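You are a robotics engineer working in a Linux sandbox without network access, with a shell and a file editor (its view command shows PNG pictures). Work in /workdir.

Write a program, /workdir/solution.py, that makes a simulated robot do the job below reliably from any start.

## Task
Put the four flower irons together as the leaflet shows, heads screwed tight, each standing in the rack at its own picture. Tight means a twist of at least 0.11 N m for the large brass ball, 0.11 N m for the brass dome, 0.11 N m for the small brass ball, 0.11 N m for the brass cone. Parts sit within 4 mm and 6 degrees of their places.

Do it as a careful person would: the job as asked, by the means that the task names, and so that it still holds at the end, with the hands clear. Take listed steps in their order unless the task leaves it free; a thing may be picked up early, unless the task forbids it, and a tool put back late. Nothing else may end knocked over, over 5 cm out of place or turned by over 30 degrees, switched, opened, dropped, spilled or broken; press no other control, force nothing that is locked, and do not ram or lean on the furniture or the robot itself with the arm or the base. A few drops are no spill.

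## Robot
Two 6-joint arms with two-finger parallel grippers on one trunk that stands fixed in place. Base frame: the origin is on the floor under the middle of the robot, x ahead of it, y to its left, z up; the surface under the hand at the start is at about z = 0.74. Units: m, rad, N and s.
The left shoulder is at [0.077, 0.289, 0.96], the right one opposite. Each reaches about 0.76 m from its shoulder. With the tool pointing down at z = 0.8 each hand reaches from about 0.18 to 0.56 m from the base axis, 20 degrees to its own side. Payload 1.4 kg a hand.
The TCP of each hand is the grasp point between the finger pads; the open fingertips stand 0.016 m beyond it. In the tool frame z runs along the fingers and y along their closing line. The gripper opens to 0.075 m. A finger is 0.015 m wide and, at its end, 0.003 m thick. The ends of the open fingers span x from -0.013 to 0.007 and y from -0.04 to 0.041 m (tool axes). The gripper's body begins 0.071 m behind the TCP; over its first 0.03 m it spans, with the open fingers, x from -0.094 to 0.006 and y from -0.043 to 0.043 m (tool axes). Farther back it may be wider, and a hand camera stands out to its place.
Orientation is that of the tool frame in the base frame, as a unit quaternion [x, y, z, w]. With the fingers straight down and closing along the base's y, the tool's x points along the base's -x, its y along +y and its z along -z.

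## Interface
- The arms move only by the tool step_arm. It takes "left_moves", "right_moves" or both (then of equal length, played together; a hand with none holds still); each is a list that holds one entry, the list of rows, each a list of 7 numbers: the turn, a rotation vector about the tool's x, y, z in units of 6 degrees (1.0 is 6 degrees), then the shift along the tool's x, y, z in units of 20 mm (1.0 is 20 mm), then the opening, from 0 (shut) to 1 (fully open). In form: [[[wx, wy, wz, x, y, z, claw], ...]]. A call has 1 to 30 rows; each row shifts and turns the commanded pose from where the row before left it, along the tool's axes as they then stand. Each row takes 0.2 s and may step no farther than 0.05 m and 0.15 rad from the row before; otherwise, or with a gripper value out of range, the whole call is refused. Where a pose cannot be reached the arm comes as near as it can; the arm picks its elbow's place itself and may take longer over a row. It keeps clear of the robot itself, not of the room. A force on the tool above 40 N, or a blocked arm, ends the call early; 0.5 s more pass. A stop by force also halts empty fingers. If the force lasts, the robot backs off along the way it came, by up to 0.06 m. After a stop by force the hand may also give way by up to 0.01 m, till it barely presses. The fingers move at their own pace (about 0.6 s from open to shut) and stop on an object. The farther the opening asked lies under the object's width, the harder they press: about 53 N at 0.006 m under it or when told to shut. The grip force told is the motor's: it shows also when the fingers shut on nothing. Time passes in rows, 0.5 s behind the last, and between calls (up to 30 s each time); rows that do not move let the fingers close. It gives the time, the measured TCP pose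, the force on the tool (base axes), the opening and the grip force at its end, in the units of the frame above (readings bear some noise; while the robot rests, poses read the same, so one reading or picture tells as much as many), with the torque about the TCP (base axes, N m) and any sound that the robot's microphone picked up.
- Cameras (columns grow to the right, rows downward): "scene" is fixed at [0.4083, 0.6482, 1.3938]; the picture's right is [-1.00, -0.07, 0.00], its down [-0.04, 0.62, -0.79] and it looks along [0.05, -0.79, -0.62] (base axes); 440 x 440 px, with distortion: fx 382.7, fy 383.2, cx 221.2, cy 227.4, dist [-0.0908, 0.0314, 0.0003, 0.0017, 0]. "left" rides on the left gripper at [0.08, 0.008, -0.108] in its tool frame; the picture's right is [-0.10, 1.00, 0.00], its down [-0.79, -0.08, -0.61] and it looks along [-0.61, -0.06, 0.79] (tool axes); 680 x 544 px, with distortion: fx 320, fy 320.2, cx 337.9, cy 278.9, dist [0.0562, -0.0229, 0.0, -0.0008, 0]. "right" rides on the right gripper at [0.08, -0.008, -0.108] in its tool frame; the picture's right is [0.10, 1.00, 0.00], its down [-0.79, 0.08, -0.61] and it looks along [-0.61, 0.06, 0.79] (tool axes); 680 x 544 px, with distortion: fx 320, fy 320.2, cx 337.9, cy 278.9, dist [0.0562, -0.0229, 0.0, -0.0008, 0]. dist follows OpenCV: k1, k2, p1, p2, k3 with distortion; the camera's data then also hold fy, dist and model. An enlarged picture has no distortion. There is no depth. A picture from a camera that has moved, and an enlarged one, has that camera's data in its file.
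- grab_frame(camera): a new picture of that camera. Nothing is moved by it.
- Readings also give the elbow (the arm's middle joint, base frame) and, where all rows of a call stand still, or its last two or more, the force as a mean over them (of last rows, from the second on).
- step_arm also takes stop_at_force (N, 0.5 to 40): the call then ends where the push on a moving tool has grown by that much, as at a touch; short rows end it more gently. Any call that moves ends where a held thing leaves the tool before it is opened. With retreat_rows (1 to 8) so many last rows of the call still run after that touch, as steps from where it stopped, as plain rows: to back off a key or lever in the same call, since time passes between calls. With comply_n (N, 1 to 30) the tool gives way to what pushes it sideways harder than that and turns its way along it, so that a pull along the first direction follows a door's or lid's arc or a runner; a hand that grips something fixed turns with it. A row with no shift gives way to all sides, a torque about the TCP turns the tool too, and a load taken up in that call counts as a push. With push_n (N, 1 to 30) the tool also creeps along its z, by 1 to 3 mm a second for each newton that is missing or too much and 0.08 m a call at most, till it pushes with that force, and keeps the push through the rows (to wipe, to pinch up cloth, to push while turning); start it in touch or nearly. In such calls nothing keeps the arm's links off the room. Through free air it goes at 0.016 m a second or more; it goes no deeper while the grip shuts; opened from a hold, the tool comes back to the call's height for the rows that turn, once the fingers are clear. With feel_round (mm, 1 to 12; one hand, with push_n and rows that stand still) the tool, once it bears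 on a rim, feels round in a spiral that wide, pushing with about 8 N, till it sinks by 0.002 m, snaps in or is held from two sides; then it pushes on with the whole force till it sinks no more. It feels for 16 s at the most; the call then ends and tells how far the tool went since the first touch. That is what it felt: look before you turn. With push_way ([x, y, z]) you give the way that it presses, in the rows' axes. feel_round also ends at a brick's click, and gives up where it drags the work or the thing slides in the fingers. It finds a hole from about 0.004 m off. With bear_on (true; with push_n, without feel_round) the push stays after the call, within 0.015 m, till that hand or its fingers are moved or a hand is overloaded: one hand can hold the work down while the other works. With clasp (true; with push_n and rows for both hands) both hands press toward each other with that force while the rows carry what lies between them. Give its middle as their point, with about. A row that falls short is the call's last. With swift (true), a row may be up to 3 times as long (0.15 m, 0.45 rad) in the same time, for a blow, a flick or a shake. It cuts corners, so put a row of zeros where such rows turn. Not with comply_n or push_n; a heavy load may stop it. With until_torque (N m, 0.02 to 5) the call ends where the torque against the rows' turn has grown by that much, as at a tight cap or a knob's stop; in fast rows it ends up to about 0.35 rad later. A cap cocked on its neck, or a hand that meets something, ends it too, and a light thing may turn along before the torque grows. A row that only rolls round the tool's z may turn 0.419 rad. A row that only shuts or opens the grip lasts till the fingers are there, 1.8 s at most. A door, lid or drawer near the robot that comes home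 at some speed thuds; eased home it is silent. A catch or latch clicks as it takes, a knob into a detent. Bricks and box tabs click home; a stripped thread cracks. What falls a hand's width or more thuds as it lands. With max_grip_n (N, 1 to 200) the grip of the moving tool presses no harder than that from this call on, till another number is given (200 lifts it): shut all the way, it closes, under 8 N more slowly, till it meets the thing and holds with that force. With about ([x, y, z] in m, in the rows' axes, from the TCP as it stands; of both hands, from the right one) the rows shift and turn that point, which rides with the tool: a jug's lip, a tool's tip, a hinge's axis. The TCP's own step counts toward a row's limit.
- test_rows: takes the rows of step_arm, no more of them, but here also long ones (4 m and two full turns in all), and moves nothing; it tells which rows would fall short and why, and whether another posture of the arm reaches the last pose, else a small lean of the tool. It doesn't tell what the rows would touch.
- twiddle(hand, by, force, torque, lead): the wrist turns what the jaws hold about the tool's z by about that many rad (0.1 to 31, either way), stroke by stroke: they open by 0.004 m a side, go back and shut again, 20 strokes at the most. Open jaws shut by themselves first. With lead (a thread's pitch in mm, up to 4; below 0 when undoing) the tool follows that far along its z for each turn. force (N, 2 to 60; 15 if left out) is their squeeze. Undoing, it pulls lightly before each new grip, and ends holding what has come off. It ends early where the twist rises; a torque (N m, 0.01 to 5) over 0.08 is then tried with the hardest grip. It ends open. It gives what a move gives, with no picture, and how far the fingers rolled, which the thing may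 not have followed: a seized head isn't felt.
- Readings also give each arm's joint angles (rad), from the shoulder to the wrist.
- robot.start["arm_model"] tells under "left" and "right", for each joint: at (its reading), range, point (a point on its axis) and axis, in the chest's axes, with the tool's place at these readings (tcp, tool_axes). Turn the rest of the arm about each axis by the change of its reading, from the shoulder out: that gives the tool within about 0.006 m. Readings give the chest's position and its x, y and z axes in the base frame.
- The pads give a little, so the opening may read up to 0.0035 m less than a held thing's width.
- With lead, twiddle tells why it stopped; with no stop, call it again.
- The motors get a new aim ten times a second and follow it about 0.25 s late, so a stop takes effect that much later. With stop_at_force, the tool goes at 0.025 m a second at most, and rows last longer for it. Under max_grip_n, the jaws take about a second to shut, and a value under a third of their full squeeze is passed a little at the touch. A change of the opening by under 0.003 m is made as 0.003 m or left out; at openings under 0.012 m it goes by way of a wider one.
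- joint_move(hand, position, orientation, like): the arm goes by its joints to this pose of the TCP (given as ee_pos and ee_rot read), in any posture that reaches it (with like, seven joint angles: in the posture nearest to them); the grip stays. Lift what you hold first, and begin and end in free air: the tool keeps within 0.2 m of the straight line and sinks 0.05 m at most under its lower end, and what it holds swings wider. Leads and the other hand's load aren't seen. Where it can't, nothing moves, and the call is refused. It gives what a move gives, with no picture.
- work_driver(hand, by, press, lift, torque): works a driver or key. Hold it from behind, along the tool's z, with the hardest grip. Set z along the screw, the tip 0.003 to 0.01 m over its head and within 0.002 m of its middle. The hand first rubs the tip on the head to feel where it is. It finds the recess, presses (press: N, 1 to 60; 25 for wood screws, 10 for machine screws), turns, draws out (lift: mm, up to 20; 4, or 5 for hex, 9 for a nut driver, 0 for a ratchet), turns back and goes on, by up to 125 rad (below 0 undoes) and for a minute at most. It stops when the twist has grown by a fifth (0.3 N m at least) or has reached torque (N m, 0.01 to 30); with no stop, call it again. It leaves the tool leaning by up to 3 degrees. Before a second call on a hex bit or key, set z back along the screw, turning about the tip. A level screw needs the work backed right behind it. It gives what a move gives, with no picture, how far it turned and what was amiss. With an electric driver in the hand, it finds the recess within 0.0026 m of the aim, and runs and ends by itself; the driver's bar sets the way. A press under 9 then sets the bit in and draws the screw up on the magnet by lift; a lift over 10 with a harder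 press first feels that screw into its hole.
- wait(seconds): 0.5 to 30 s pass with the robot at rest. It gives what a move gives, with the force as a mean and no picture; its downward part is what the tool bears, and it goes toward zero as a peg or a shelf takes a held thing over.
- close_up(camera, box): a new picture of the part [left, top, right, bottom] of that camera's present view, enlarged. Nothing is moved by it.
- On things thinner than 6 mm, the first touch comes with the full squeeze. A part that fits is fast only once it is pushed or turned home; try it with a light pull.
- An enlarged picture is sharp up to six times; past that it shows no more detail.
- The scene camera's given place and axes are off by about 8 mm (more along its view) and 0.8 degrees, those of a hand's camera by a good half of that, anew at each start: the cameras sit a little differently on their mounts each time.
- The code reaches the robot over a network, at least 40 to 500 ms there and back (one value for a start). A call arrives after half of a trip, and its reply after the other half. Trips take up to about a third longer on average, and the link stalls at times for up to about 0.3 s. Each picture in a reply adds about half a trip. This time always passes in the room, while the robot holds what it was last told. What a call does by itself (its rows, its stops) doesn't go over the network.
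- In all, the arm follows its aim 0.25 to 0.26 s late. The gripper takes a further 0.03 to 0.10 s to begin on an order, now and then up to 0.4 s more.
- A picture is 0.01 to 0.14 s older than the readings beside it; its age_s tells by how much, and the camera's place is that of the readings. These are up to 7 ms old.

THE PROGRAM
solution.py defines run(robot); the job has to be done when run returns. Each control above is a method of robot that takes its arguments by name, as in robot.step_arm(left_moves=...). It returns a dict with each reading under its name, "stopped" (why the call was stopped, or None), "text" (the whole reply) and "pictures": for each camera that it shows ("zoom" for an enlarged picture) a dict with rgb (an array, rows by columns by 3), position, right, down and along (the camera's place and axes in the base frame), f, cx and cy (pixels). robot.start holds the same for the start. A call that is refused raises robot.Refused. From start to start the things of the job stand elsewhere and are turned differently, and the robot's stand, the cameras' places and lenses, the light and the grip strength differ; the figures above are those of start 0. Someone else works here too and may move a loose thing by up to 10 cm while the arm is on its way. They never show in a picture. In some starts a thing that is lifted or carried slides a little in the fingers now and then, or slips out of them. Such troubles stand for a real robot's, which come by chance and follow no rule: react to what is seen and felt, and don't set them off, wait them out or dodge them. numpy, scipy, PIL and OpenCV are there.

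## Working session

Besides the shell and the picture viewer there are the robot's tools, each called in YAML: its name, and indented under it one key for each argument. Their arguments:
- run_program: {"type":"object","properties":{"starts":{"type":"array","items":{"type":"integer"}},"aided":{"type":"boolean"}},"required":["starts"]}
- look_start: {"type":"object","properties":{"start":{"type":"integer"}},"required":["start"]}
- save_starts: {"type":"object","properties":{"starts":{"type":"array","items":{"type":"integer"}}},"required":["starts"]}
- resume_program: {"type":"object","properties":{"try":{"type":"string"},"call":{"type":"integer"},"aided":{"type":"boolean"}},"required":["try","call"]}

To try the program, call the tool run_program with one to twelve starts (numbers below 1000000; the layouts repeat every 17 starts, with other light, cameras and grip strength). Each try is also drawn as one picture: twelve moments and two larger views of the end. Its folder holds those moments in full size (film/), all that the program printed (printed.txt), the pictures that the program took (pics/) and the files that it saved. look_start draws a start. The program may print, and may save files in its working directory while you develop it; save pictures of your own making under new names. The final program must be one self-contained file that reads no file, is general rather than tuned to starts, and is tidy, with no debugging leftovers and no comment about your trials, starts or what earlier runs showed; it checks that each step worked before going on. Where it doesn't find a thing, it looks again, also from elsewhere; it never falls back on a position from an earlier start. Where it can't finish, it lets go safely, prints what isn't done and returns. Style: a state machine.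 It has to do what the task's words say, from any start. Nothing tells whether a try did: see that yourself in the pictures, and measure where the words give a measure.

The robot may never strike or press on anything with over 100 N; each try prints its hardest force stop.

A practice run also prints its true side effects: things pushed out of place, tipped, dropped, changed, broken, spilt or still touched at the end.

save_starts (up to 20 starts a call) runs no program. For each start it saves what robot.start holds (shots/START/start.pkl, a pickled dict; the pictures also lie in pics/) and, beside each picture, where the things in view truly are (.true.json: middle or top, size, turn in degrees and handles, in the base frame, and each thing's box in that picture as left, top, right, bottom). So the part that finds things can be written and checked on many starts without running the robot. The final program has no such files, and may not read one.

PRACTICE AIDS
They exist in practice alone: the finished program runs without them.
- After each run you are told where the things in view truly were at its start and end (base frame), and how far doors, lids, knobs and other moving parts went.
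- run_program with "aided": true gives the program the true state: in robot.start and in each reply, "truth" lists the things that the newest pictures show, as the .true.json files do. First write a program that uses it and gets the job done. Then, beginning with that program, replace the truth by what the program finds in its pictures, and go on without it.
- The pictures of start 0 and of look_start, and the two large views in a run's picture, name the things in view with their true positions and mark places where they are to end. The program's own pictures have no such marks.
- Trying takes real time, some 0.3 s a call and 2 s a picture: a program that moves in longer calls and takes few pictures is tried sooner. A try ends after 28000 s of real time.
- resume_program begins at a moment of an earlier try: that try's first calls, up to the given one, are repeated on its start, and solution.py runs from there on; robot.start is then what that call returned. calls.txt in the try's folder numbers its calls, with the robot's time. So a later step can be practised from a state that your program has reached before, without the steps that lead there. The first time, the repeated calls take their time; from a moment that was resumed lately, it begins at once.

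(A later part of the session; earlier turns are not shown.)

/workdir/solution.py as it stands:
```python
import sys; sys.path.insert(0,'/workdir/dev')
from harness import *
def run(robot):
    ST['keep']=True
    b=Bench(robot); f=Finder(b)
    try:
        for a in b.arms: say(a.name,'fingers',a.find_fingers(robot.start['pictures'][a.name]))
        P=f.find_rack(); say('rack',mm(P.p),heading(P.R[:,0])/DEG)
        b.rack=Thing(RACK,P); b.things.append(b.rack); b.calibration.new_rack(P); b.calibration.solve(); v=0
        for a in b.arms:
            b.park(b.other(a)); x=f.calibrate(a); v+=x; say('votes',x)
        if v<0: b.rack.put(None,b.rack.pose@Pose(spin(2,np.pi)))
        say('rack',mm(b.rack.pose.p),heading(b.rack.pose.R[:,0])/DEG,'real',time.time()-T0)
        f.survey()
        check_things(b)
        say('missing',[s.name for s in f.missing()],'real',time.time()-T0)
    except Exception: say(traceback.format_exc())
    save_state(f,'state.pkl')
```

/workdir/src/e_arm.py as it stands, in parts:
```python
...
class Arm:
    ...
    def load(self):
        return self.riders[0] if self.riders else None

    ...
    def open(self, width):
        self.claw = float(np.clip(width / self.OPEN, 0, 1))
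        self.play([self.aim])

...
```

View /workdir/start0/pics/000_scene.png

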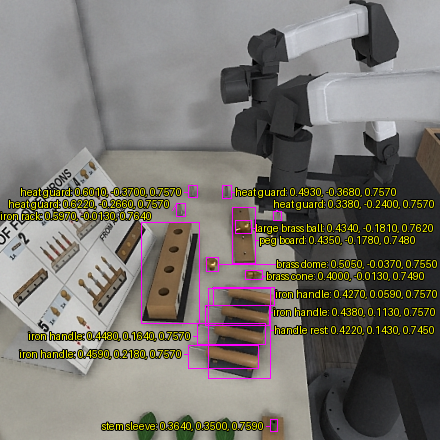

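```bash
cd /workdir; cat dev/exp0.py; echo ------; cat dev/exp.py; ls runs
```

```text
from src import *
import time,os
def mm(x): return (np.asarray(x)*1e3).round(1)
def tw(x): return (np.asarray(x)*[1e3,1e3,1e3,57.3,57.3,57.3]).round(1)
def keep(pic,name,**k):
    pickle.dump(dict(rgb=pic.rgb,f=pic.f,centre=pic.centre,pose=pic.pose,tool=pic.tool,hidden=np.packbits(pic.hidden),tint=None,hand=pic.hand,**k),open(name+'.pk','wb'))
def unkeep(name,fmax=1e9):
    d=pickle.load(open(name,'rb')); R=d['pose'].R; hid=np.unpackbits(d['hidden'])[:d['rgb'][...,0].size].reshape(d['rgb'].shape[:2])
    if d['f']>fmax:
        k=0.5; d['rgb']=cv2.resize(d['rgb'],None,fx=k,fy=k,interpolation=cv2.INTER_AREA); d['f']*=k; d['centre']=(d['centre']+0.5)*k-0.5; hid=cv2.resize(hid,d['rgb'].shape[1::-1])
    pic=Picture(dict(rgb=d['rgb'],f=d['f'],cx=d['centre'][0],cy=d['centre'][1],right=R[:,0],down=R[:,1],along=R[:,2],position=d['pose'].p),d['tnt'])
    pic.hidden=hid; pic.tool=d['tool']; pic.d=d; return pic
SH={'iron handle':HANDLE,'heat guard':GUARD,**{h.name:h for h in HEADS}}
------
from src import *
import time,json,os
LOG=None
def say(*a):
    global LOG
    if LOG is None: LOG=open('log.txt','w')
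    print(*a,file=LOG,flush=True)
class DevLink(Link):
    n=0; truth=None
    def call(s,name,**k):
        s.n+=1; r=super().call(name,**k)
        if r.get('truth'): s.truth=r['truth']
        if name not in('grab_frame','close_up'):
            extra=[l for l in r['text'].split('\n') if not l.startswith(('left_','right_','chest','time_s','left joints','right joints','truth'))]
            h=k.get('hand') or ('left' if 'left_moves' in k else 'right')
            if s.loud or extra: say('  #',s.n,name,h,'t',r['time_s'],r[h+'_ee_pos'],'F',r[h+'_force'],'T',r[h+'_torque'],'w',r[h+'_grip_width'],r[h+'_gripper_force'],extra)
            if s.strict and ('out of reach' in r['text'] or r['stopped']): raise SystemExit('abort: '+str(extra)[:300])
        return r
    loud=False; strict=False
def mm(x): return (np.asarray(x)*1e3).round(1)
def tw(x): return (np.asarray(x)*[1e3,1e3,1e3,57.3,57.3,57.3]).round(1)
def axes(az,p,r=0): return hand_axes(az*DEG,p*DEG,r*DEG)
class Exp:
    def __init__(s,robot,state=None):
        if state:
            st=pickle.load(open(state,'rb')); s.__dict__.update(st); s.link.robot=robot; s.link.readings.update(robot.start); return
        s.link=DevLink(robot); s.link.truth=robot.start.get('truth'); s.arms={h:Arm(s.link,h) for h in HANDS}
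        for h in HANDS: say(h,'fingers',s.arms[h].find_fingers(robot.start['pictures'][h]),tw(s.arms[h].mount.minus(Pose())))
        s.cal=Calibration({h:s.arms[h].errors for h in HANDS}); s.T0=list(s.link.truth)
    def save(s,name='state.pkl'):
        r=s.link.robot; s.link.robot=None; pics=s.link.readings.pop('pictures',None)
        pickle.dump(dict(s.__dict__),open(name,'wb')); s.link.robot=r; say('saved',name,'at call',s.link.n)
    def things(s,name,T=None): return [t for t in (T or s.link.truth) if t['name']==name]
    def show(s,*names):
        for t in s.link.truth:
            if any(n in t['name'] for n in names): say('    T',t['name'],t['centre'],t['yaw'],t['tilt'],{k:v for k,v in t.items() if k not in('name','centre','size','yaw','tilt','foot_top_z','box')})
    def go(s,h,pose,via=()):
        a=s.arms[h]; q,room=a.errors.solve(stack([*via,pose]))
        if room.min()<0: say('UNREACHABLE',h,pose.p,room); return False
        a.sweep(q); return True
    def park(s,h):
        sg=1 if h=='left' else -1; s.go(h,Pose(axes(10*sg,0),[0.27,0.36*sg,0.99]))
    def calibrate(s,n=9):
        t=s.things('iron rack',s.T0)[0]; P=Pose(spin(2,t['yaw']*DEG),t['centre'][:2]+[0.74]); s.cal.new_rack(P); s.cal.solve(); rng=np.random.default_rng(1); s.park('left')
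        for h in ('right','left'):
            a=s.arms[h]; k=0
            while k<n:
                X=P.at([rng.uniform(-.08,.08),0,0.04]); az=heading(X-a.chain.base)/DEG+rng.uniform(-45,45)
                R=axes(az,rng.uniform(-25,55),rng.uniform(-80,80)*(rng.random()<0.6))
                p=X-R@(np.array([0.08,0,-0.108])+np.array([-0.42,0,0.91])*rng.uniform(0.25,0.38)); T=Pose(R,p)
                if p[2]<0.87 or T.at([.08,0,-.108])[2]<0.87 or p[0]>0.58 or T.at([-0.09,0,-0.08])[0]>0.62 or T.at([.08,0,-.108])[0]<0.2: continue
                if a.errors.solve(T)[1]<0.08: continue
                s.go(h,T); pic=a.look(); k+=1
                cov=s.cal.doubt(pic,s.cal.rack().at(Rack.middle)) if len(s.cal.views) else spread(20*MM,3*DEG)
                if k<3: cov=spread(20*MM,3*DEG)
                F=fit(Rack(),s.cal.rack(),cov,[pic],tries=4000 if k<4 else 1500)
                say(h,k,'sup %.2f seen %.2f'%(F.support,F.seen),tw(F.pose.minus(s.cal.rack())),'sd',tw(np.sqrt(np.diag(cov))))
                if F.support>0.7: s.cal.add(pic,F)
            s.park(h)
        say('rack',s.cal.racks,'truth',t['centre'],t['yaw'])
        for h in HANDS: say(h,(s.arms[h].errors.values/Errors.PRIOR).round(1))
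def keep(pic,name,**k):
    pickle.dump(dict(rgb=pic.rgb,f=pic.f,centre=pic.centre,pose=pic.pose,tool=pic.tool,hidden=np.packbits(pic.hidden),tint=None,hand=pic.hand,**k),open(name+'.pk','wb'))
def unkeep(name,fmax=1e9):
    d=pickle.load(open(name,'rb')); R=d['pose'].R; hid=np.unpackbits(d['hidden'])[:d['rgb'][...,0].size].reshape(d['rgb'].shape[:2])
    if d['f']>fmax:
        k=0.5; d['rgb']=cv2.resize(d['rgb'],None,fx=k,fy=k,interpolation=cv2.INTER_AREA); d['f']*=k; d['centre']=(d['centre']+0.5)*k-0.5; hid=cv2.resize(hid,d['rgb'].shape[1::-1])
    pic=Picture(dict(rgb=d['rgb'],f=d['f'],cx=d['centre'][0],cy=d['centre'][1],right=R[:,0],down=R[:,1],along=R[:,2],position=d['pose'].p),d['tnt'])
    pic.hidden=hid; pic.tool=d['tool']; pic.d=d; return pic
SH={'iron handle':HANDLE,'heat guard':GUARD,'large brass ball':LARGE_BALL,'brass dome':DOME,'small brass ball':SMALL_BALL,'brass cone':CONE}
def gauge(e):
    t=e.things('iron rack',e.T0)[0]; return e.cal.rack()@Pose(spin(2,t['yaw']*DEG),t['centre'][:2]+[0.74]).inv()
NOV=[0]
def seefit(a,shape,guess,cov,pic=None,front=(),tag='',pts=None):
    pic=pic or a.zoom(guess.at([[0,0,0],[0,0,shape.length]]) if pts is None else pts,0.03)
    F=fit(shape,guess,cov,[pic],front); NOV[0]+=1
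    cv2.imwrite('ov_%02d_%s.png'%(NOV[0],tag),overlay(pic,[(shape,F.pose)],in_front=front))
    say('  fit',NOV[0],tag,'sup %.2f seen %.2f'%(F.support,F.seen),tw(F.pose.minus(guess)),'sd',tw(np.sqrt(np.diag(np.linalg.inv(F.information+np.linalg.inv(cov))))))
    return F,pic
def grasp(part,s,depth,R): return Pose(R,part.at([0,0,s])-R@[0,0,depth])
def put_handle(e,t,hole,tilt=-28):
    a=e.arms['left']; G=gauge(e); hd=t['yaw']+90; ax=G.R@spin(2,hd*DEG)@EX
    P=along(G.at(t['centre'])-ax*0.0695,ax); T=grasp(P,0.086,0.009,axes(heading(ax)/DEG,tilt)); a.grip(0.042)
    e.go('left',T.shifted(UP*0.03-0.01*ax),via=[Pose(axes(hd,0),T.p+[-.02,0,.12])])
    F,_=seefit(a,HANDLE,P,spread([3*MM,3*MM,1*MM],[0.3*DEG,0.3*DEG,2*DEG]),tag='lying'); P=F.pose
    T=grasp(P,0.086,0.0105,axes(heading(P.axis)/DEG,tilt)); a.glide(T); say('at grasp',tw(a.pose.minus(T))); say('settled',mm(a.settle(T)))
    a.grip(0,40); held=a.pose.inv()@P; say('width',a.width,a.reading('gripper_force'))
    a.glide(a.pose.shifted(UP*0.03-0.01*ax))
    H=e.cal.rack().at([Rack.HOLES_X[hole],0,Rack.TOP]); az=heading(H-a.chain.base)
    def tool_for(held,foot):
        R=axes(az/DEG,90+tilt); R=turning(R@held.axis,UP)@R; return Pose(R,foot-R@held.p)
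    e.go('left',tool_for(held,H+UP*0.02),via=[Pose(axes(hd,10),T.p+[-.02,0,.13]),tool_for(held,H+UP*0.07-0.04*EX)])
    pic=a.look(); F,_=seefit(a,HANDLE,a.pose@held,spread(1.5*MM,1.5*DEG),pic=pic,tag='held'); held=a.pose.inv()@F.pose; say('held',mm(held.p),held.axis)
    a.glide(tool_for(held,H+UP*0.005),pace=0.004)
    for i in range(4):
        pic=a.look(); F,_=seefit(a,HANDLE,a.pose@held,spread(0.5*MM,0.5*DEG),pic=pic,tag='held')
        R,_=seefit(a,Rack(),e.cal.rack(),e.cal.doubt(pic,e.cal.rack().at(Rack.middle)),pic=pic,tag='rack',front=[(HANDLE,F.pose)])
        miss=np.r_[R.pose.at([Rack.HOLES_X[hole],0,Rack.TOP+0.004])-F.pose.p,rotvec(turning(F.pose.axis,UP))]; say('miss',tw(miss))
        if norm(miss[:2])<0.0008: break
        a.nudge(miss,F.pose.p)
    e.link.loud=True; T=a.pose
    for dz in (10,20,30,38,44,50):
        st=a.glide(T.shifted(-UP*dz*MM),pace=0.004); say(dz,st,tw(a.pose.minus(T)),'foot',mm((a.pose@held).p-H))
    a.grip(0.045); a.glide(a.pose.shifted(-0.04*a.pose.axis)); pic=a.look(); e.show('handle','rack'); e.link.loud=False
    return H
def truepose(e,t):
    G=gauge(e); sh=SH[t['name']]; assert t['tilt']<3
    return along(G.at(np.array(t['centre'])-UP*sh.length/2),UP)
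def pick_upright(e,h,t,s,depth,pitch,force=40,daz=0):
    a=e.arms[h]; sh=SH[t['name']]; P=truepose(e,t); az=heading(P.p-a.chain.base)/DEG+daz; R=axes(az,pitch); a.grip(2*sh.radius_at(s)+0.02)
    T=grasp(P,s,depth,R); e.go(h,T.shifted(UP*0.02-0.02*T.axis),via=[Pose(axes(az,20),T.p+[0,0,.16])])
    F,_=seefit(a,sh,P,spread([3*MM,3*MM,1*MM],0.3*DEG),tag='stand'); P=F.pose
    T=grasp(P,s,depth,R); a.glide(T); say('settled',mm(a.settle(T))); a.grip(0,force); held=a.pose.inv()@P; say('width',a.width,a.reading('gripper_force'))
    a.glide(a.pose.shifted(UP*0.05)); return held
def hover(e,h,sh,held,hole,front=(),daz=0,gap=0.004):
    a=e.arms[h]; HP=along(e.cal.rack().at([Rack.HOLES_X[hole],0,0.0125]),UP); tip=HP.at([0,0,HANDLE.length]); az=heading(tip-a.chain.base)/DEG+daz
    def tool_for(held,foot):
        R=axes(az,angle_between(held.axis,-UP)/DEG); R=turning(R@held.axis,UP)@R; return Pose(R,foot-R@held.p)
    T=tool_for(held,tip+UP*0.02); e.go(h,T,via=[a.pose.shifted(UP*0.15),T.shifted(UP*0.02-0.04*EX)])
    pic=a.look(); F,_=seefit(a,sh,a.pose@held,spread(1.5*MM,2*DEG),tag='held'); held=a.pose.inv()@F.pose; say('held',mm(held.p),held.axis)
    a.glide(tool_for(held,tip+UP*gap),pace=0.004)
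    for i in range(5):
        pic=a.zoom([tip+UP*0.03,tip-UP*0.07],0.015); F,_=seefit(a,sh,a.pose@held,spread(0.5*MM,0.5*DEG),pic=pic,tag='held')
        R,_=seefit(a,HANDLE,HP,spread([1.5*MM,1.5*MM,1*MM],0.7*DEG),pic=pic,tag='handle',front=[(sh,F.pose)]+[(GUARD,HP@Pose(p=[0,0,0.099]))]*len(front))
        miss=np.r_[R.pose.at([0,0,HANDLE.length+gap])-F.pose.p,rotvec(turning(F.pose.axis,UP))]; say('miss',tw(miss))
        if norm(miss[:2])<0.0007: break
        a.nudge(miss,F.pose.p)
    return held,R.pose
def near(e,name,xy): return min(e.things(name,e.T0),key=lambda t:norm(np.array(t['centre'][:2])-xy))
def stairs(e,a,sh,held,measure,gaps,tag=''):
    """measure(pic,F)-> target point for the foot at zero gap"""
    for gap in gaps:
        pic=measure(None,None); F,_=seefit(a,sh,a.pose@held,spread(0.6*MM,0.6*DEG),pic=pic,tag='held'); tgt=measure(pic,F)
        miss=np.r_[tgt+UP*gap*MM-F.pose.p,rotvec(turning(F.pose.axis,UP))]; say('stair: off',mm(F.pose.p-tgt),'tilt',tw(miss)[3:5])
        T=a.pose; a.nudge(miss,F.pose.p); say('   went',tw(a.pose.minus(T)),'asked',tw(miss))
    return tgt
def put_handle2(e,t,hole,tilt=-28):
    a=e.arms['left']; G=gauge(e); hd=t['yaw']+90; ax=G.R@spin(2,hd*DEG)@EX
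    P=along(G.at(t['centre'])-ax*0.0695,ax); T=grasp(P,0.086,0.009,axes(heading(ax)/DEG,tilt)); a.grip(0.042)
    e.go('left',T.shifted(UP*0.03-0.01*ax),via=[Pose(axes(hd,0),T.p+[-.02,0,.12])])
    F,_=seefit(a,HANDLE,P,spread([3*MM,3*MM,1*MM],[0.3*DEG,0.3*DEG,2*DEG]),tag='lying'); P=F.pose
    T=grasp(P,0.086,0.0105,axes(heading(P.axis)/DEG,tilt)); a.glide(T); say('settled',mm(a.settle(T)))
    a.grip(0,40); held=a.pose.inv()@P; say('width',a.width,a.reading('gripper_force'))
    a.glide(a.pose.shifted(UP*0.03-0.01*ax))
    H=e.cal.rack().at([Rack.HOLES_X[hole],0,Rack.TOP]); az=heading(H-a.chain.base)
    def tool_for(held,foot):
        R=axes(az/DEG,90+tilt); R=turning(R@held.axis,UP)@R; return Pose(R,foot-R@held.p)
    e.go('left',tool_for(held,H+UP*0.04),via=[Pose(axes(hd,10),T.p+[-.02,0,.13]),tool_for(held,H+UP*0.07-0.04*EX)])
    pic=a.look(); F,_=seefit(a,HANDLE,a.pose@held,spread(1.5*MM,1.5*DEG),pic=pic,tag='held'); held=a.pose.inv()@F.pose
    a.glide(tool_for(held,H+UP*0.022),pace=0.004)
    def measure(pic,F):
        if pic is None: return a.look()
        R,_=seefit(a,Rack(),e.cal.rack(),e.cal.doubt(pic,e.cal.rack().at(Rack.middle)),pic=pic,tag='rack',front=[(HANDLE,F.pose)])
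        return R.pose.at([Rack.HOLES_X[hole],0,Rack.TOP])-0.0015*unit(flat(H-a.chain.base))
    stairs(e,a,HANDLE,held,measure,(12,5,-8))
    a.nudge(np.r_[0,0,H[2]-0.038-(a.pose@held).p[2],0,0,0]); say('foot',mm((a.pose@held).p-H))
    a.grip(0.045); a.glide(a.pose.shifted(-0.05*a.pose.axis)); pic=a.look(); e.show('handle','rack')
    a.glide(a.pose.shifted(-0.05*a.pose.axis),pace=0.02)
    return H
def hover2(e,h,sh,held,hole,gaps,front=(),daz=0):
    a=e.arms[h]; HP=along(e.cal.rack().at([Rack.HOLES_X[hole],0,0.0125]),UP); tip=HP.at([0,0,HANDLE.length]); az=heading(tip-a.chain.base)/DEG+daz
    def tool_for(held,foot):
        R=axes(az,angle_between(held.axis,-UP)/DEG); R=turning(R@held.axis,UP)@R; return Pose(R,foot-R@held.p)
    T=tool_for(held,tip+UP*0.035); e.go(h,T,via=[T.shifted(-UP*0.09-0.1*EX),T.shifted(UP*0.005-0.05*EX)])
    F,_=seefit(a,sh,a.pose@held,spread(1.5*MM,2*DEG),tag='held'); held=a.pose.inv()@F.pose; say('held',mm(held.p),held.axis)
    a.glide(tool_for(held,tip+UP*0.02),pace=0.004)
    def measure(pic,F):
        if pic is None: return a.zoom([tip+UP*0.04,tip-UP*0.07],0.015)
        R,_=seefit(a,HANDLE,HP,spread([1.5*MM,1.5*MM,1*MM],0.7*DEG),pic=pic,tag='handle',front=[(sh,F.pose)]+[(GUARD,HP@Pose(p=[0,0,0.099]))]*len(front))
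        e.HP=R.pose; return R.pose.at([0,0,HANDLE.length])
    stairs(e,a,sh,held,measure,gaps)
    return held,e.HP
def snap(a,HP,name,lo=0.11,hi=0.17):
    pic=a.zoom([HP.at([0,0,lo]),HP.at([0,0,hi])],0.01); cv2.imwrite(name+'.png',pic.rgb[...,::-1]); return pic
def rel(e,head='dome'):
    T=e.link.truth; hd=[t for t in T if head in t['name']]; hs=[t for t in T if 'iron handle' in t['name'] and t['tilt']<60]
    if hd and hs:
        a,b=hd[0],hs[0]; say('   REL yaw',(a['yaw']-b['yaw'])%360,'head',a['yaw'],'handle',b['yaw'],'dist',mm(norm(np.array(a['centre'])-b['centre'])),b['centre'],b['tilt'])
def stroke(a,axis,angle,step=0.15,**k):
    T=a.pose; n=int(abs(angle)/0.05)+1; poses=stack([T.turned(rot(axis.axis*angle*i/n),axis.p) for i in range(n+1)])
    path,room=a.errors.solve(poses); lag=a.BAND*np.tanh((path-path[0])/a.BAND)
    return a.play(a.paced(np.r_[[a.aim],(path+lag)[1:]],0.02,step),**k)
def take_out(e,h,hole,s=0.060,p=70,depth=0.012,head=DOME):
    a=e.arms[h]; HP=along(e.cal.rack().at([Rack.HOLES_X[hole],0,0.0125]),UP); az=heading(HP.p-a.chain.base)/DEG; a.grip(0.04)
    T=grasp(HP,s,depth,axes(az,p)); back=-unit(flat(T.axis))
    e.go(h,T.shifted(0.035*back+0.01*UP),via=[T.shifted(0.07*back+0.08*UP)])
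    F,_=seefit(a,HANDLE,HP,spread([1.5*MM,1.5*MM,1*MM],0.5*DEG),pic=a.look(),tag='inrack',front=[(Rack(),e.cal.rack()),(GUARD,HP@Pose(p=[0,0,0.099]))])
    HP=along(np.r_[F.pose.at([0,0,s])[:2],HP.p[2]],UP); T=grasp(HP,s,depth,axes(az,p)); a.glide(T); say('settled',mm(a.settle(T)))
    e.link.loud=True; a.grip(0,25); held=a.pose.inv()@HP; T=a.pose
    for dz in (10,25,45):
        a.glide(T.shifted(UP*dz*MM),pace=0.004); say('lift',tw(a.pose.minus(T))); a.look(); e.show('rack'); rel(e)
    a.grip(0,200); return held
def stroke2(a,frames,step=0.13,**k):
    path,room=a.errors.solve(stack(frames)); 
    if room.min()<0: say('stroke room',room.min())
    slack=a.slack.copy(); out=[a.aim]
    for d,q in zip(np.diff(path,axis=0),path[1:]):
        slack=np.clip(slack+2*d,-a.BAND,a.BAND); out.append(q+slack)
    return a.play(a.paced(np.array(out),0.02,step),**k)
002_start10
003_start14
004_start0
005_start0
006_start0
006_start5
007_start0
007_start5
008_start2
008_start5
009_start2
009_start5
010_start5
011_start5
012_start5
013_start5
014_start5
015_start5
016_start5
017_start5
018_start5
019_start5
020_start5
021_start5
022_start5
023_start5
024_start0
025_start0
025_start1
025_start2
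025_start3
025_start4
025_start6
```

```bash
cd /workdir; ls runs/023_start5 | head -50; ls runs/02[0-3]_start5/*.py 2>/dev/null; cat runs/023_start5/solution.py 2>/dev/null | head -120; ls dev/old_src
```

```text
a00.png
a01.png
a02.png
a03.png
a04.png
a05.png
a06.png
a07.png
a08.png
a09.png
a10.png
a11.png
a12.png
a13.png
a14.png
a15.png
a16.png
b00.png
b01.png
b02.png
b03.png
b04.png
b05.png
b06.png
b07.png
b08.png
b09.png
b10.png
b11.png
b12.png
b13.png
b14.png
b15.png
b16.png
calls.txt
film
film.png
log.txt
pics
printed.txt
solution.py
runs/020_start5/solution.py
runs/021_start5/solution.py
runs/022_start5/solution.py
runs/023_start5/solution.py
import sys; sys.path.insert(0,'/workdir/dev')
from exp import *
def run(robot):
    e=Exp(robot,'/workdir/runs/022_start5/state_15.pkl'); a=e.arms['left']; r=e.arms['right']
    HD=e.HD; N=e.N; e.link.loud=False; e.link.strict=False
    def top(HD,psi,up=0): R=turning(UP,HD.axis)@axes(40+psi,0); return grasp(HD,0.0193+up,0.007,R)
    def arcs(A,B,p0,p1): return [top(A.towards(B,s),p0+(p1-p0)*s) for s in np.linspace(0,1,30)]
    def rd():
        J=a.chain.twists(a.q,a.chain.pose(a.q).p); tau=J.T@np.r_[a.reading('force'),a.reading('torque')]
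        return 'tau6 %.2f'%tau[5],'lag6 %.1f'%((a.aim-a.q)[5]/DEG),'Tz %.2f'%(a.reading('torque')@a.pose.axis),a.width,a.reading('gripper_force'),'holder Tz %.2f'%(r.reading('torque')@a.pose.axis)
    def see(HD,tag):
        pic=a.zoom(HD.at([[0,0,-0.05],[0,0,0.03]]),0.02); F=fit(DOME,HD,spread(2.5*MM,0.3*DEG),[pic]); cv2.imwrite(tag+'.png',overlay(pic,[(DOME,F.pose)]))
        if F.support<0.3: raise SystemExit('lost')
        return Pose(N.R,F.pose.p)
    P0,P1=20,-40
    for k,f in enumerate((6,6,12,12,18,18,25,25,32,32,40,40,50,50,200,200,200)):
        HD=see(HD,'a%02d'%k); a.settle(top(HD,P0),1.2*MM,2)
        a.grip(0,f)
        M=Pose(N.R,N.at([0,0,N.local(HD.p)[2]])); stroke2(a,arcs(HD,M,P0,P1)); say(f,'end ',mm(a.pose.p-top(M,P1).p),*rd())
        a.grip(0.042); HD=see(M,'b%02d'%k); rel(e); stroke2(a,arcs(HD,HD,P1,P0))
    for k in range(2):
        stroke2(a,arcs(HD,HD,P0,P1)); say('free',*rd()); stroke2(a,arcs(HD,HD,P1,P0))
a_geometry.py
b_vision.py
c_parts.py
d_calibration.py
e_arm.py
```

```bash
cd /workdir; ls shots | head -30; ls runs/025_start0 | grep -v '^[pf][0-9]'; grep CHECK runs/025_start*/log.txt | cut -c1-170 | head -30
```

```text
0
1
10
11
12
13
14
15
16
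2
3
4
5
6
7
8
9
calls.txt
film
film.png
log.txt
pics
printed.txt
solution.py
state.pkl
runs/025_start0/log.txt: 146  255.2 CHECK handle mid [420.1  56.5 757.9] tilt 91 head -12 err [-2.4 -0.5  1. ] true tilt 90 yaw -102.0
runs/025_start0/log.txt: 146  255.2 CHECK handle mid [431.7 109.4 758.3] tilt 90 head -12 err [-2.1 -1.5  1.3] true tilt 90 yaw -102.0
runs/025_start0/log.txt: 146  255.2 CHECK small brass ball mid [ 341.4 -169.7  750.3] tilt 85 head -146 err [-1.9 -0.1  1.3] true tilt 85 yaw 114.0
runs/025_start0/log.txt: 146  255.2 CHECK large brass ball mid [ 425.8 -182.5  761.5] tilt 75 head -162 err [-2.5  0.6 -0.4] true tilt 73 yaw 20.0
runs/025_start0/log.txt: 146  255.2 CHECK brass cone mid [393.5 -14.6 749.6] tilt 109 head -152 err [-1.7  0.3  0.6] true tilt 110 yaw -152.0
runs/025_start0/log.txt: 146  255.2 CHECK guard mid [ 592.5 -373.5  756.3] tilt 1 head 6 err [-1.7 -0.6 -0.7] true tilt 0 yaw 88.0
runs/025_start0/log.txt: 146  255.2 CHECK guard mid [ 483.7 -371.   755.7] tilt 0 head 45 err [-2.6 -0.6 -1.3] true tilt 0 yaw 124.0
runs/025_start0/log.txt: 146  255.2 CHECK guard mid [ 328.5 -240.1  755.8] tilt 1 head -29 err [-3.5  1.5 -1.1] true tilt 0 yaw 10.0
runs/025_start0/log.txt: 146  255.2 CHECK handle mid [455.5 214.2 760.5] tilt 88 head -14 err [ 0.  -1.7  3.5] true tilt 90 yaw -102.0
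runs/025_start0/log.txt: 146  255.2 CHECK handle mid [444.1 160.7 760.8] tilt 88 head -14 err [-0.  -1.2  3.8] true tilt 90 yaw -102.0
runs/025_start0/log.txt: 146  255.2 CHECK brass dome mid [500.  -37.7 754.5] tilt 1 head 9 err [-0.   1.7 -0.5] true tilt 0 yaw 98.0
runs/025_start0/log.txt: 146  255.2 CHECK guard mid [ 615.4 -269.1  756.3] tilt 0 head 15 err [-0.5 -0.1 -0.7] true tilt 0 yaw -33.0
runs/025_start1/log.txt: 103  153.7 CHECK brass dome mid [ 462.1 -133.6  754.1] tilt 0 head 20 err [-0.9 -0.4 -0.9] true tilt 0 yaw -108.0
runs/025_start1/log.txt: 103  153.7 CHECK small brass ball mid [ 591.7 -324.8  750. ] tilt 86 head 153 err [-1.1  0.5  1. ] true tilt 86 yaw -92.0
runs/025_start1/log.txt: 103  153.7 CHECK brass cone mid [366.5   9.1 749.8] tilt 111 head 9 err [-0.7 -0.8  0.9] true tilt 110 yaw 8.0
runs/025_start1/log.txt: 103  153.7 CHECK guard mid [ 696.8 -129.7  756.4] tilt 0 head 12 err [-0.2 -0.3 -0.6] true tilt 0 yaw 109.0
runs/025_start1/log.txt: 103  153.7 CHECK guard mid [599.3 -76.4 756.2] tilt 0 head -5 err [ 0.2 -0.1 -0.8] true tilt 0 yaw 16.0
runs/025_start1/log.txt: 103  153.7 CHECK handle mid [318.9  91.  758.2] tilt 90 head 37 err [-2.4 -1.9  1.2] true tilt 90 yaw -53.0
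runs/025_start1/log.txt: 103  153.7 CHECK handle mid [285.8 134.9 758.4] tilt 91 head 37 err [-1.5 -2.1  1.4] true tilt 90 yaw -53.0
runs/025_start1/log.txt: 103  153.7 CHECK handle mid [256.  178.6 758.3] tilt 90 head 37 err [-0.4  0.6  1.3] true tilt 90 yaw -53.0
runs/025_start1/log.txt: 103  153.7 CHECK handle mid [222.1 228.6 753.2] tilt 92 head 38 err [-1.3  6.5 -3.8] true tilt 90 yaw -53.0
runs/025_start1/log.txt: 103  153.7 CHECK guard mid [451.2  21.9 755.1] tilt 0 head -136 err [ 0.   1.1 -1.9] true tilt 0 yaw -116.0
runs/025_start1/log.txt: 103  153.7 CHECK guard mid [414.5  82.5 755.3] tilt 0 head -74 err [-0.8  1.7 -1.7] true tilt 0 yaw -153.0
runs/025_start1/log.txt: 103  153.7 CHECK large brass ball mid [ 550.6 -232.2  754.1] tilt 73 head -128 err [ 0.7 -0.9  0.1] true tilt 73 yaw 51.0
runs/025_start2/log.txt:  93  174.3 CHECK handle mid [428.4 114.3 759.1] tilt 90 head -5 err [-2.  -1.8  2.1] true tilt 90 yaw -96.0
runs/025_start2/log.txt:  93  174.3 CHECK handle mid [423.6  58.4 760.9] tilt 88 head -6 err [-2.2 -2.6  3.9] true tilt 90 yaw -96.0
runs/025_start2/log.txt:  93  174.3 CHECK handle mid [432.8 165.9 759.1] tilt 91 head -5 err [-2.4 -2.2  2.1] true tilt 90 yaw -96.0
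runs/025_start2/log.txt:  93  174.3 CHECK handle mid [437.9 221.5 758.2] tilt 90 head -5 err [-2.9 -0.6  1.2] true tilt 90 yaw -96.0
runs/025_start2/log.txt:  93  174.3 CHECK large brass ball mid [ 376.5 -107.8  753.9] tilt 73 head -97 err [-0.3 -1.5 -0. ] true tilt 72 yaw 135.0
runs/025_start2/log.txt:  93  174.3 CHECK brass dome mid [ 525.6 -436.2  753.9] tilt 0 head -3 err [ 0.8 -0.8 -1.1] true tilt 0 yaw -28.0
```

```bash
cd /workdir; for n in 018 019 020 021 022; do echo "== $n"; cat runs/${n}_start5/solution.py | sed -n 3,80p; done
```

```text
== 018
def run(robot):
    e=Exp(robot,'/workdir/runs/016_start5/state.pkl'); a=e.arms['left']; r=e.arms['right']
    HD=e.HD; P=HD@Pose(p=[0,0,-0.1375])
    def top(HD,psi,up=0): R=turning(UP,HD.axis)@axes(40+psi,0); return grasp(HD,0.0193+up,0.008,R)
    for k in range(20):
        a.grip(0,12); stroke(a,HD,-90*DEG,0.13); a.grip(0.038); snap(a,P,'z%02d'%k,0.08); rel(e); stroke(a,HD,90*DEG,0.13); a.settle(top(HD,10),1.2*MM,2)
        if k%4==3: e.save('state_%d.pkl'%k)
== 019
def run(robot):
    e=Exp(robot,'/workdir/runs/016_start5/state.pkl'); a=e.arms['left']; r=e.arms['right']
    HD=e.HD; P=HD@Pose(p=[0,0,-0.1375])
    def top(HD,psi,up=0): R=turning(UP,HD.axis)@axes(40+psi,0); return grasp(HD,0.0193+up,0.008,R)
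    for k in range(9):
        rep=e.link.call('twiddle',hand='left',by=6.28,force=12,torque=0.16,lead=0.8); a.update(); r.update(); say(a.q/DEG, 'w', a.width); say(rep['text'].split('\n')[0]) ; say([ (k,v) for k,v in rep.items() if k not in ('text','truth','pictures') and not k.startswith(('left_','right_','chest'))])
        snap(a,P,'z%02d'%k,0.08); rel(e)
== 020
def run(robot):
    e=Exp(robot,'/workdir/runs/016_start5/state.pkl'); a=e.arms['left']; r=e.arms['right']
    HD=N=e.HD; P=HD@Pose(p=[0,0,-0.1375]); e.link.loud=False
    def top(HD,psi,up=0): R=turning(UP,HD.axis)@axes(40+psi,0); return grasp(HD,0.0193+up,0.006,R)
    def arcs(A,B,p0,p1): return [top(A.towards(B,s),p0+(p1-p0)*s) for s in np.linspace(0,1,30)]
    def rd(): return a.reading('force'),a.reading('torque'),a.width,a.reading('gripper_force'),'holder',r.reading('force'),r.reading('torque')
    def see(HD,tag):
        pic=a.zoom(HD.at([[0,0,-0.05],[0,0,0.03]]),0.02); F=fit(DOME,HD,spread(2.5*MM,0.3*DEG),[pic]); cv2.imwrite(tag+'.png',overlay(pic,[(DOME,F.pose)]))
        say('  ',tag,'sup %.2f'%F.support,'vs nominal',mm(F.pose.p-N.p),'in tool',mm(a.pose.local(F.pose.at([0,0,0.0193])))); return Pose(N.R,F.pose.p)
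    P0,P1=45,-75
    a.grip(0.05); stroke2(a,arcs(HD,HD,10,P0))
    for k in range(22):
        say('--',k); HD=see(HD,'a%02d'%k); a.settle(top(HD,P0),1.0*MM,2)
        a.grip(0,12); say('   grip',mm(a.pose.p-top(HD,P0).p),*rd())
        M=Pose(N.R,np.r_[N.p[:2],HD.p[2]]); stroke2(a,arcs(HD,M,P0,P1)); say('   end ',mm(a.pose.p-top(M,P1).p),*rd())
        a.grip(0.05); see(HD,'b%02d'%k); rel(e); stroke2(a,arcs(M,M,P1,P0))
        if k%4==3: e.save('state_%d.pkl'%k)
== 021
def run(robot):
    e=Exp(robot,'/workdir/runs/016_start5/state.pkl'); a=e.arms['left']; r=e.arms['right']
    HD=N=e.HD; P=HD@Pose(p=[0,0,-0.1375]); e.link.loud=False
    def top(HD,psi,up=0): R=turning(UP,HD.axis)@axes(40+psi,0); return grasp(HD,0.0193+up,0.006,R)
    def arcs(A,B,p0,p1): return [top(A.towards(B,s),p0+(p1-p0)*s) for s in np.linspace(0,1,30)]
    def rd(): return a.reading('force'),a.reading('torque'),a.width,a.reading('gripper_force'),'holder',r.reading('force'),r.reading('torque')
    def see(HD,tag):
        pic=a.zoom(HD.at([[0,0,-0.05],[0,0,0.03]]),0.02); F=fit(DOME,HD,spread(2.5*MM,0.3*DEG),[pic]); cv2.imwrite(tag+'.png',overlay(pic,[(DOME,F.pose)]))
        say('  ',tag,'sup %.2f'%F.support,'vs nominal',mm(F.pose.p-N.p),'in tool',mm(a.pose.local(F.pose.at([0,0,0.0193])))); return Pose(N.R,F.pose.p)
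    P0,P1=28,-75; e.link.strict=True
    a.grip(0.05); stroke2(a,arcs(HD,HD,10,P0))
    for k in range(24):
        say('--',k); HD=see(HD,'a%02d'%k); a.settle(top(HD,P0),1.0*MM,2)
        a.grip(0,12); say('   grip',mm(a.pose.p-top(HD,P0).p),*rd())
        M=Pose(N.R,np.r_[N.p[:2],HD.p[2]]); stroke2(a,arcs(HD,M,P0,P1)); say('   end ',mm(a.pose.p-top(M,P1).p),*rd())
        a.grip(0.05); see(HD,'b%02d'%k); rel(e); stroke2(a,arcs(M,M,P1,P0))
        if k%4==3: e.save('state_%d.pkl'%k)
== 022
def run(robot):
    e=Exp(robot,'/workdir/runs/016_start5/state.pkl'); a=e.arms['left']; r=e.arms['right']
    HD=e.HD; e.link.loud=False; e.link.strict=True
    def top(HD,psi,up=0): R=turning(UP,HD.axis)@axes(40+psi,0); return grasp(HD,0.0193+up,0.007,R)
    def arcs(A,B,p0,p1): return [top(A.towards(B,s),p0+(p1-p0)*s) for s in np.linspace(0,1,30)]
    def rd(): return 'F',a.reading('force'),'T',a.reading('torque'),'Tz %.2f'%(a.reading('torque')@a.pose.axis),a.width,a.reading('gripper_force')
    pin=r.pose.at([0,0,0.012])
    def see(HD,tag):
        pic=a.zoom(HD.at([[0,0,-0.05],[0,0,0.03]]),0.02); F=fit(DOME,HD,spread(2.5*MM,0.3*DEG),[pic]); cv2.imwrite(tag+'.png',overlay(pic,[(DOME,F.pose)]))
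        say('  ',tag,'sup %.2f'%F.support,'vs nominal',mm(N.local(F.pose.p)),'in tool',mm(a.pose.local(F.pose.at([0,0,0.0193]))))
        if F.support<0.3: raise SystemExit('lost')
        return Pose(N.R,F.pose.p)
    N=HD.turned(rot(20*DEG*np.array([-np.sin(40*DEG),np.cos(40*DEG),0])),pin)
    a.grip(0,15); r.grip(0,12); stroke2(a,arcs(HD,N,10,0),0.05); say(mm(a.settle(top(N,0),1.5*MM,3)),*rd()); r.grip(0,200); a.grip(0.042); HD=see(N,'start'); rel(e)
    P0,P1=20,-80
    stroke2(a,arcs(HD,HD,0,P0)); e.N=N; e.save()
    for k in range(26):
        HD=see(HD,'a%02d'%k); a.settle(top(HD,P0),1.2*MM,2)
        a.grip(0,12)
        M=Pose(N.R,N.at([0,0,N.local(HD.p)[2]])); stroke2(a,arcs(HD,M,P0,P1)); say('   end ',mm(a.pose.p-top(M,P1).p),*rd())
        a.grip(0.042); HD=see(M,'b%02d'%k); rel(e); stroke2(a,arcs(HD,HD,P1,P0))
        if k%4==3: e.HD=HD; e.save('state_%d.pkl'%k)
```

```bash
cd /workdir; cat runs/023_start5/log.txt | cut -c1-170 | head -60; python3 - <<'E'
import json,glob
for s in range(17):
    T=json.load(open(glob.glob(f'/workdir/shots/{s}/pics/*scene.true.json')[0]))
    T=T if isinstance(T,list) else T.get('things',T)
    out=[]
    for t in T:
        n=t['name']
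        if any(k in n for k in('brass','iron rack')): out.append('%s(%.2f,%.2f,t%d,y%d)'%(n.replace('brass ','')[:7],t['centre'][0],t['centre'][1],t['tilt'],t['yaw']))
    h=[t for t in T if t['name']=='iron handle']
    print(s,' '.join(out),'H',['%.2f,%.2f'%tuple(t['centre'][:2]) for t in h[:1]+h[-1:]],h[0]['yaw']+90 if h else None)
E
```

```text
6 end  [ 1.9 -1.7  2.3] tau6 -0.02 lag6 0.9 Tz -0.13 0.0292 6.9 holder Tz 0.09
   REL yaw 173.0 head 65.0 handle -108.0 dist 78.6 [0.34, 0.066, 0.858] 18
6 end  [ 1.3 -1.5  2.6] tau6 -0.24 lag6 1.0 Tz -0.16 0.0292 6.6 holder Tz 0.09
   REL yaw 173.0 head 65.0 handle -108.0 dist 78.6 [0.34, 0.067, 0.859] 17
12 end  [ 1.4 -1.1  1.7] tau6 -0.08 lag6 1.6 Tz -0.19 0.029 10.8 holder Tz 0.12
   REL yaw 172.0 head 64.0 handle -108.0 dist 78.6 [0.34, 0.067, 0.86] 17
12 end  [ 1.9 -2.   2.6] tau6 -0.34 lag6 1.7 Tz -0.17 0.029 11.8 holder Tz 0.12
   REL yaw 172.0 head 64.0 handle -108.0 dist 78.6 [0.34, 0.067, 0.86] 17
18 end  [ 4.3 -2.2  0.5] tau6 -0.08 lag6 2.0 Tz -0.20 0.0288 17.3 holder Tz 0.27
   REL yaw 170.0 head 62.0 handle -108.0 dist 79.5 [0.34, 0.067, 0.86] 17
18 end  [ 4.7 -1.7  0.9] tau6 -0.20 lag6 2.0 Tz -0.24 0.029 16.4 holder Tz 0.22
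   REL yaw 169.0 head 61.0 handle -108.0 dist 79.5 [0.34, 0.067, 0.86] 17
25 end  [ 2.4 -2.3  1.3] tau6 -0.16 lag6 2.4 Tz -0.24 0.0288 21.5 holder Tz 0.28
   REL yaw 158.0 head 49.0 handle -109.0 dist 78.8 [0.34, 0.068, 0.86] 18
25 end  [ 2.6 -1.4  2.1] tau6 -0.56 lag6 2.1 Tz -0.38 0.0288 22.1 holder Tz 0.34
   REL yaw 157.0 head 48.0 handle -109.0 dist 79.8 [0.34, 0.068, 0.86] 18
32 end  [ 2.  -3.4  1.7] tau6 -0.29 lag6 2.7 Tz -0.29 0.029 29.9 holder Tz 0.32
   REL yaw 150.0 head -1.0 handle -151.0 dist 79.7 [0.338, 0.065, 0.861] 18
32 end  [ 1.3 -3.8  2.4] tau6 -0.61 lag6 4.0 Tz -0.47 0.029 29.1 holder Tz 0.42
   REL yaw 151.0 head -54.0 handle 155.0 dist 79.2 [0.338, 0.065, 0.861] 19
40 end  [ 1.3 -3.3  2.2] tau6 -0.23 lag6 2.8 Tz -0.33 0.0288 38.1 holder Tz 0.30
   REL yaw 149.0 head -94.0 handle 117.0 dist 79.2 [0.338, 0.066, 0.861] 19
40 end  [ 1.6 -3.7  2.6] tau6 -0.46 lag6 3.8 Tz -0.46 0.0288 38.3 holder Tz 0.45
   REL yaw 145.0 head -151.0 handle 64.0 dist 78.7 [0.338, 0.065, 0.862] 19
50 end  [ 3.1 -2.5  3.1] tau6 -0.20 lag6 2.2 Tz -0.38 0.0288 46.1 holder Tz 0.36
   REL yaw 147.0 head 152.0 handle 5.0 dist 79.0 [0.337, 0.065, 0.862] 20
50 end  [ 2.2 -3.5  3.3] tau6 -0.51 lag6 3.8 Tz -0.52 0.029 46.3 holder Tz 0.50
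   REL yaw 146.0 head 100.0 handle -46.0 dist 79.1 [0.337, 0.066, 0.862] 20
200 end  [ 2.3 -3.9  3.8] tau6 -0.41 lag6 2.6 Tz -0.44 0.0285 57.9 holder Tz 0.39
   REL yaw 142.0 head 43.0 handle -99.0 dist 79.5 [0.338, 0.066, 0.862] 20
200 end  [ 2.8 -4.4  4. ] tau6 -0.49 lag6 2.9 Tz -0.48 0.029 57.9 holder Tz 0.45
   REL yaw 142.0 head -13.0 handle -155.0 dist 79.7 [0.338, 0.065, 0.862] 20
200 end  [ 3.1 -4.5  4.3] tau6 -0.58 lag6 3.8 Tz -0.43 0.0285 57.7 holder Tz 0.44
   REL yaw 144.0 head -63.0 handle 153.0 dist 79.3 [0.339, 0.066, 0.862] 19
free tau6 -0.12 lag6 0.1 Tz -0.05 0.0416 0.1 holder Tz 0.04
free tau6 -0.05 lag6 0.5 Tz -0.02 0.0416 0.0 holder Tz 0.05
0 iron ra(0.60,-0.01,t0,y-89) large b(0.43,-0.18,t73,y20) dome(0.51,-0.04,t0,y98) small b(0.35,-0.17,t85,y114) cone(0.40,-0.01,t110,y-152) H ['0.46,0.22', '0.43,0.06'] -12.0
1 iron ra(0.51,0.15,t0,y-48) large b(0.56,-0.23,t73,y51) dome(0.47,-0.13,t0,y-108) small b(0.60,-0.32,t86,y-92) cone(0.38,0.01,t110,y8) H ['0.23,0.22', '0.33,0.10'] 37.0
2 iron ra(0.60,-0.06,t0,y-99) large b(0.38,-0.11,t72,y135) dome(0.53,-0.44,t0,y-28) small b(0.37,-0.22,t85,y-160) cone(0.46,-0.00,t110,y-17) H ['0.45,0.22', '0.43,0.06'] -6.0
3 iron ra(0.56,-0.02,t0,y-86) large b(0.47,-0.07,t72,y70) dome(0.32,-0.28,t0,y-65) small b(0.28,-0.18,t86,y-158) cone(0.29,-0.04,t110,y43) H ['0.38,0.28', '0.42,0.12'] 14.0
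4 iron ra(0.56,0.02,t0,y-89) large b(0.53,0.24,t73,y-31) dome(0.49,-0.11,t161,y-41) small b(0.42,0.04,t85,y-95) cone(0.57,-0.29,t110,y-57) H ['0.38,0.31', '0.38,0.15'] 0.0
5 iron ra(0.55,0.02,t0,y-96) large b(0.39,0.01,t73,y-175) dome(0.30,-0.10,t0,y32) small b(0.41,-0.18,t86,y-146) cone(0.59,-0.22,t110,y179) H ['0.38,0.26', '0.38,0.10'] 0.0
6 iron ra(0.50,0.07,t0,y91) large b(0.49,-0.13,t73,y-23) dome(0.29,-0.37,t0,y67) small b(0.23,-0.09,t85,y-160) cone(0.31,-0.07,t110,y140) H ['0.29,0.28', '0.33,0.12'] 12.0
7 iron ra(0.50,0.17,t0,y75) large b(0.56,-0.06,t73,y-173) dome(0.39,-0.35,t0,y83) small b(0.29,-0.09,t85,y97) cone(0.49,-0.12,t110,y-106) H ['0.32,0.32', '0.33,0.16'] 4.0
8 iron ra(0.61,-0.02,t0,y-87) large b(0.56,-0.23,t73,y66) dome(0.36,-0.15,t0,y-145) small b(0.31,-0.09,t85,y-129) cone(0.38,-0.27,t110,y121) H ['0.46,0.26', '0.45,0.10'] -5.0
9 iron ra(0.54,-0.06,t0,y-83) large b(0.35,-0.10,t72,y156) dome(0.48,-0.35,t0,y-16) small b(0.25,-0.21,t79,y93) cone(0.34,-0.18,t110,y-85) H ['0.42,0.18', '0.34,0.04'] -31.0
10 iron ra(0.55,-0.06,t0,y-96) large b(0.59,-0.33,t72,y5) dome(0.54,-0.43,t0,y-133) small b(0.33,-0.36,t85,y-111) cone(0.34,-0.11,t110,y112) H ['0.38,0.21', '0.35,0.05'] -7.0
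11 iron ra(0.56,0.03,t0,y-88) large b(0.52,-0.35,t72,y-4) dome(0.59,-0.30,t0,y108) small b(0.45,0.12,t85,y-99) cone(0.51,-0.23,t110,y-147) H ['0.37,0.34', '0.37,0.17'] 0.0
12 iron ra(0.58,-0.15,t0,y-90) large b(0.37,-0.02,t72,y-136) dome(0.32,-0.02,t0,y73) small b(0.52,0.07,t85,y-159) cone(0.48,-0.21,t90,y-104) H ['0.40,0.23', '0.39,0.07'] -3.0
13 iron ra(0.60,-0.06,t0,y-87) large b(0.49,-0.03,t72,y-165) dome(0.64,-0.30,t0,y-110) small b(0.32,0.01,t85,y173) cone(0.39,-0.17,t110,y147) H ['0.45,0.26', '0.45,0.09'] -1.0
14 iron ra(0.55,-0.07,t0,y92) large b(0.47,-0.42,t73,y90) dome(0.28,-0.27,t0,y69) small b(0.28,-0.03,t86,y-57) cone(0.61,-0.30,t110,y-75) H ['0.39,0.23', '0.38,0.06'] -4.0
15 iron ra(0.60,-0.11,t0,y92) large b(0.40,-0.13,t73,y-109) dome(0.45,-0.28,t0,y160) small b(0.45,-0.09,t84,y116) cone(0.37,-0.23,t110,y-98) H ['0.45,0.15', '0.45,-0.01'] 3.0
16 iron ra(0.56,0.00,t0,y-93) large b(0.53,-0.31,t72,y3) dome(0.53,-0.19,t0,y36) small b(0.40,0.02,t85,y-73) cone(0.34,-0.16,t110,y-178) H ['0.36,0.30', '0.37,0.14'] 5.0
```

```bash
cd /workdir; ls runs/002_start10/pics runs/003_start14/pics runs/004_start0/pics | tr '\n' ' ' | cut -c1-1500; echo; cat runs/021_start5/log.txt | cut -c1-130 | grep -v '^   grip\|^   end' | sed -n 1,60p
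```

```text
runs/002_start10/pics: 000_left.json 000_left.png 000_right.json 000_right.png 000_scene.json 000_scene.png 001_zoom.json 001_zoom.png 002_zoom.json 002_zoom.png 003_zoom.json 003_zoom.png 004_zoom.json 004_zoom.png 005_zoom.json 005_zoom.png 006_zoom.json 006_zoom.png  runs/003_start14/pics: 000_left.json 000_left.png 000_right.json 000_right.png 000_scene.json 000_scene.png  runs/004_start0/pics: 000_left.json 000_left.png 000_right.json 000_right.png 000_scene.json 000_scene.png 009_right.json 009_right.png 010_zoom.json 010_zoom.png 

-- 0
   a00 sup 0.41 vs nominal [-0.5 -2.3  1.6] in tool [ 8.1 -0.5  3.4]
   b00 sup 0.72 vs nominal [ 1.  -0.8  0.3] in tool [ 1.4 -9.7  7.3]
   REL yaw 73.0 head -35.0 handle -108.0 dist 83.0 [0.337, 0.062, 0.851] 1
-- 1
   a01 sup 0.28 vs nominal [10.   1.7  8.3] in tool [-16.2 -26.1   1.9]
   b01 sup 0.00 vs nominal [10.   1.7  8.3] in tool [-6.4 -0.3  5.9]
   REL yaw 7.0 head -98.0 handle -105.0 dist 82.4 [0.34, 0.061, 0.85] 25
-- 2
   a02 sup 0.05 vs nominal [12.9  2.8  9.1] in tool [ -3.3 -12.    4.7]
   b02 sup 0.02 vs nominal [13.1  7.4  8. ] in tool [-7.   6.3  6.6]
   REL yaw 7.0 head -98.0 handle -105.0 dist 83.0 [0.339, 0.06, 0.849] 25
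-- 3
   a03 sup 0.30 vs nominal [21.2  2.5 14.1] in tool [ -6.8 -20.1   0.7]
   b03 sup 0.00 vs nominal [21.2  2.5 14.1] in tool [-16.9   8.4   6. ]
   REL yaw 7.0 head -98.0 handle -105.0 dist 83.0 [0.339, 0.06, 0.849] 25
saved state_3.pkl at call 180
-- 4
   a04 sup 0.32 vs nominal [20.6  2.4 14.7] in tool [ -7.9 -19.    4.7]
   b04 sup 0.00 vs nominal [20.6  2.4 14.7] in tool [-16.    7.2   5.3]
   REL yaw 7.0 head -98.0 handle -105.0 dist 81.8 [0.339, 0.06, 0.849] 25
-- 5
   a05 sup 0.29 vs nominal [20.5  2.8 15.5] in tool [ -6.7 -18.8   5. ]
   b05 sup 0.00 vs nominal [20.5  2.8 15.5] in tool [-15.7   8.2   5.8]
   REL yaw 7.0 head -98.0 handle -105.0 dist 83.3 [0.338, 0.06, 0.848] 25
-- 6
   a06 sup 0.33 vs nominal [19.8  2.4 15.9] in tool [ -6.6 -20.    5.1]
   b06 sup 0.00 vs nominal [19.8  2.4 15.9] in tool [-14.6   7.4   5.3]
   REL yaw 7.0 head -98.0 handle -105.0 dist 82.4 [0.338, 0.059, 0.848] 26
-- 7
   a07 sup 0.31 vs nominal [19.8  1.8 16.2] in tool [ -6.7 -19.4   4.3]
   b07 sup 0.00 vs nominal [19.8  1.8 16.2] in tool [-16.2   7.9   5.2]
   REL yaw 7.0 head -98.0 handle -105.0 dist 82.1 [0.338, 0.06, 0.848] 26
saved state_7.pkl at call 212
-- 8
   a08 sup 0.28 vs nominal [19.1  1.6 16.3] in tool [ -6.7 -18.3   4.5]
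   b08 sup 0.00 vs nominal [19.1  1.6 16.3] in tool [-15.4   7.    5.8]
   REL yaw 7.0 head -98.0 handle -105.0 dist 82.4 [0.338, 0.06, 0.848] 26
-- 9
   a09 sup 0.27 vs nominal [19.1  1.4 17.1] in tool [ -6.3 -18.8   4.9]
   b09 sup 0.00 vs nominal [19.1  1.4 17.1] in tool [-15.5   8.    5.3]
   REL yaw 7.0 head -98.0 handle -105.0 dist 82.4 [0.338, 0.06, 0.848] 26
-- 10
   a10 sup 0.28 vs nominal [18.5  1.  17.7] in tool [ -6.  -18.3   3.9]
   b10 sup 0.00 vs nominal [18.5  1.  17.7] in tool [-16.5   7.7   4.2]
   REL yaw 7.0 head -98.0 handle -105.0 dist 82.4 [0.338, 0.06, 0.848] 26
-- 11
   a11 sup 0.28 vs nominal [18.3  0.6 18.3] in tool [ -5.7 -18.3   3.3]
   b11 sup 0.00 vs nominal [18.3  0.6 18.3] in tool [-15.7   8.8   4.5]
   REL yaw 7.0 head -98.0 handle -105.0 dist 82.4 [0.338, 0.06, 0.848] 26
saved state_11.pkl at call 244
-- 12
   a12 sup 0.30 vs nominal [18.5  0.5 18.7] in tool [ -5.  -18.5   3.5]
   b12 sup 0.00 vs nominal [18.5  0.5 18.7] in tool [-15.3   6.4   3.1]
   REL yaw 7.0 head -98.0 handle -105.0 dist 82.4 [0.338, 0.06, 0.848] 26
-- 13
   a13 sup 0.27 vs nominal [18.1  0.2 18.9] in tool [ -5.6 -18.    4. ]
   b13 sup 0.00 vs nominal [18.1  0.2 18.9] in tool [-14.8   6.    2.7]
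   REL yaw 7.0 head -98.0 handle -105.0 dist 83.3 [0.338, 0.059, 0.847] 26
-- 14
```

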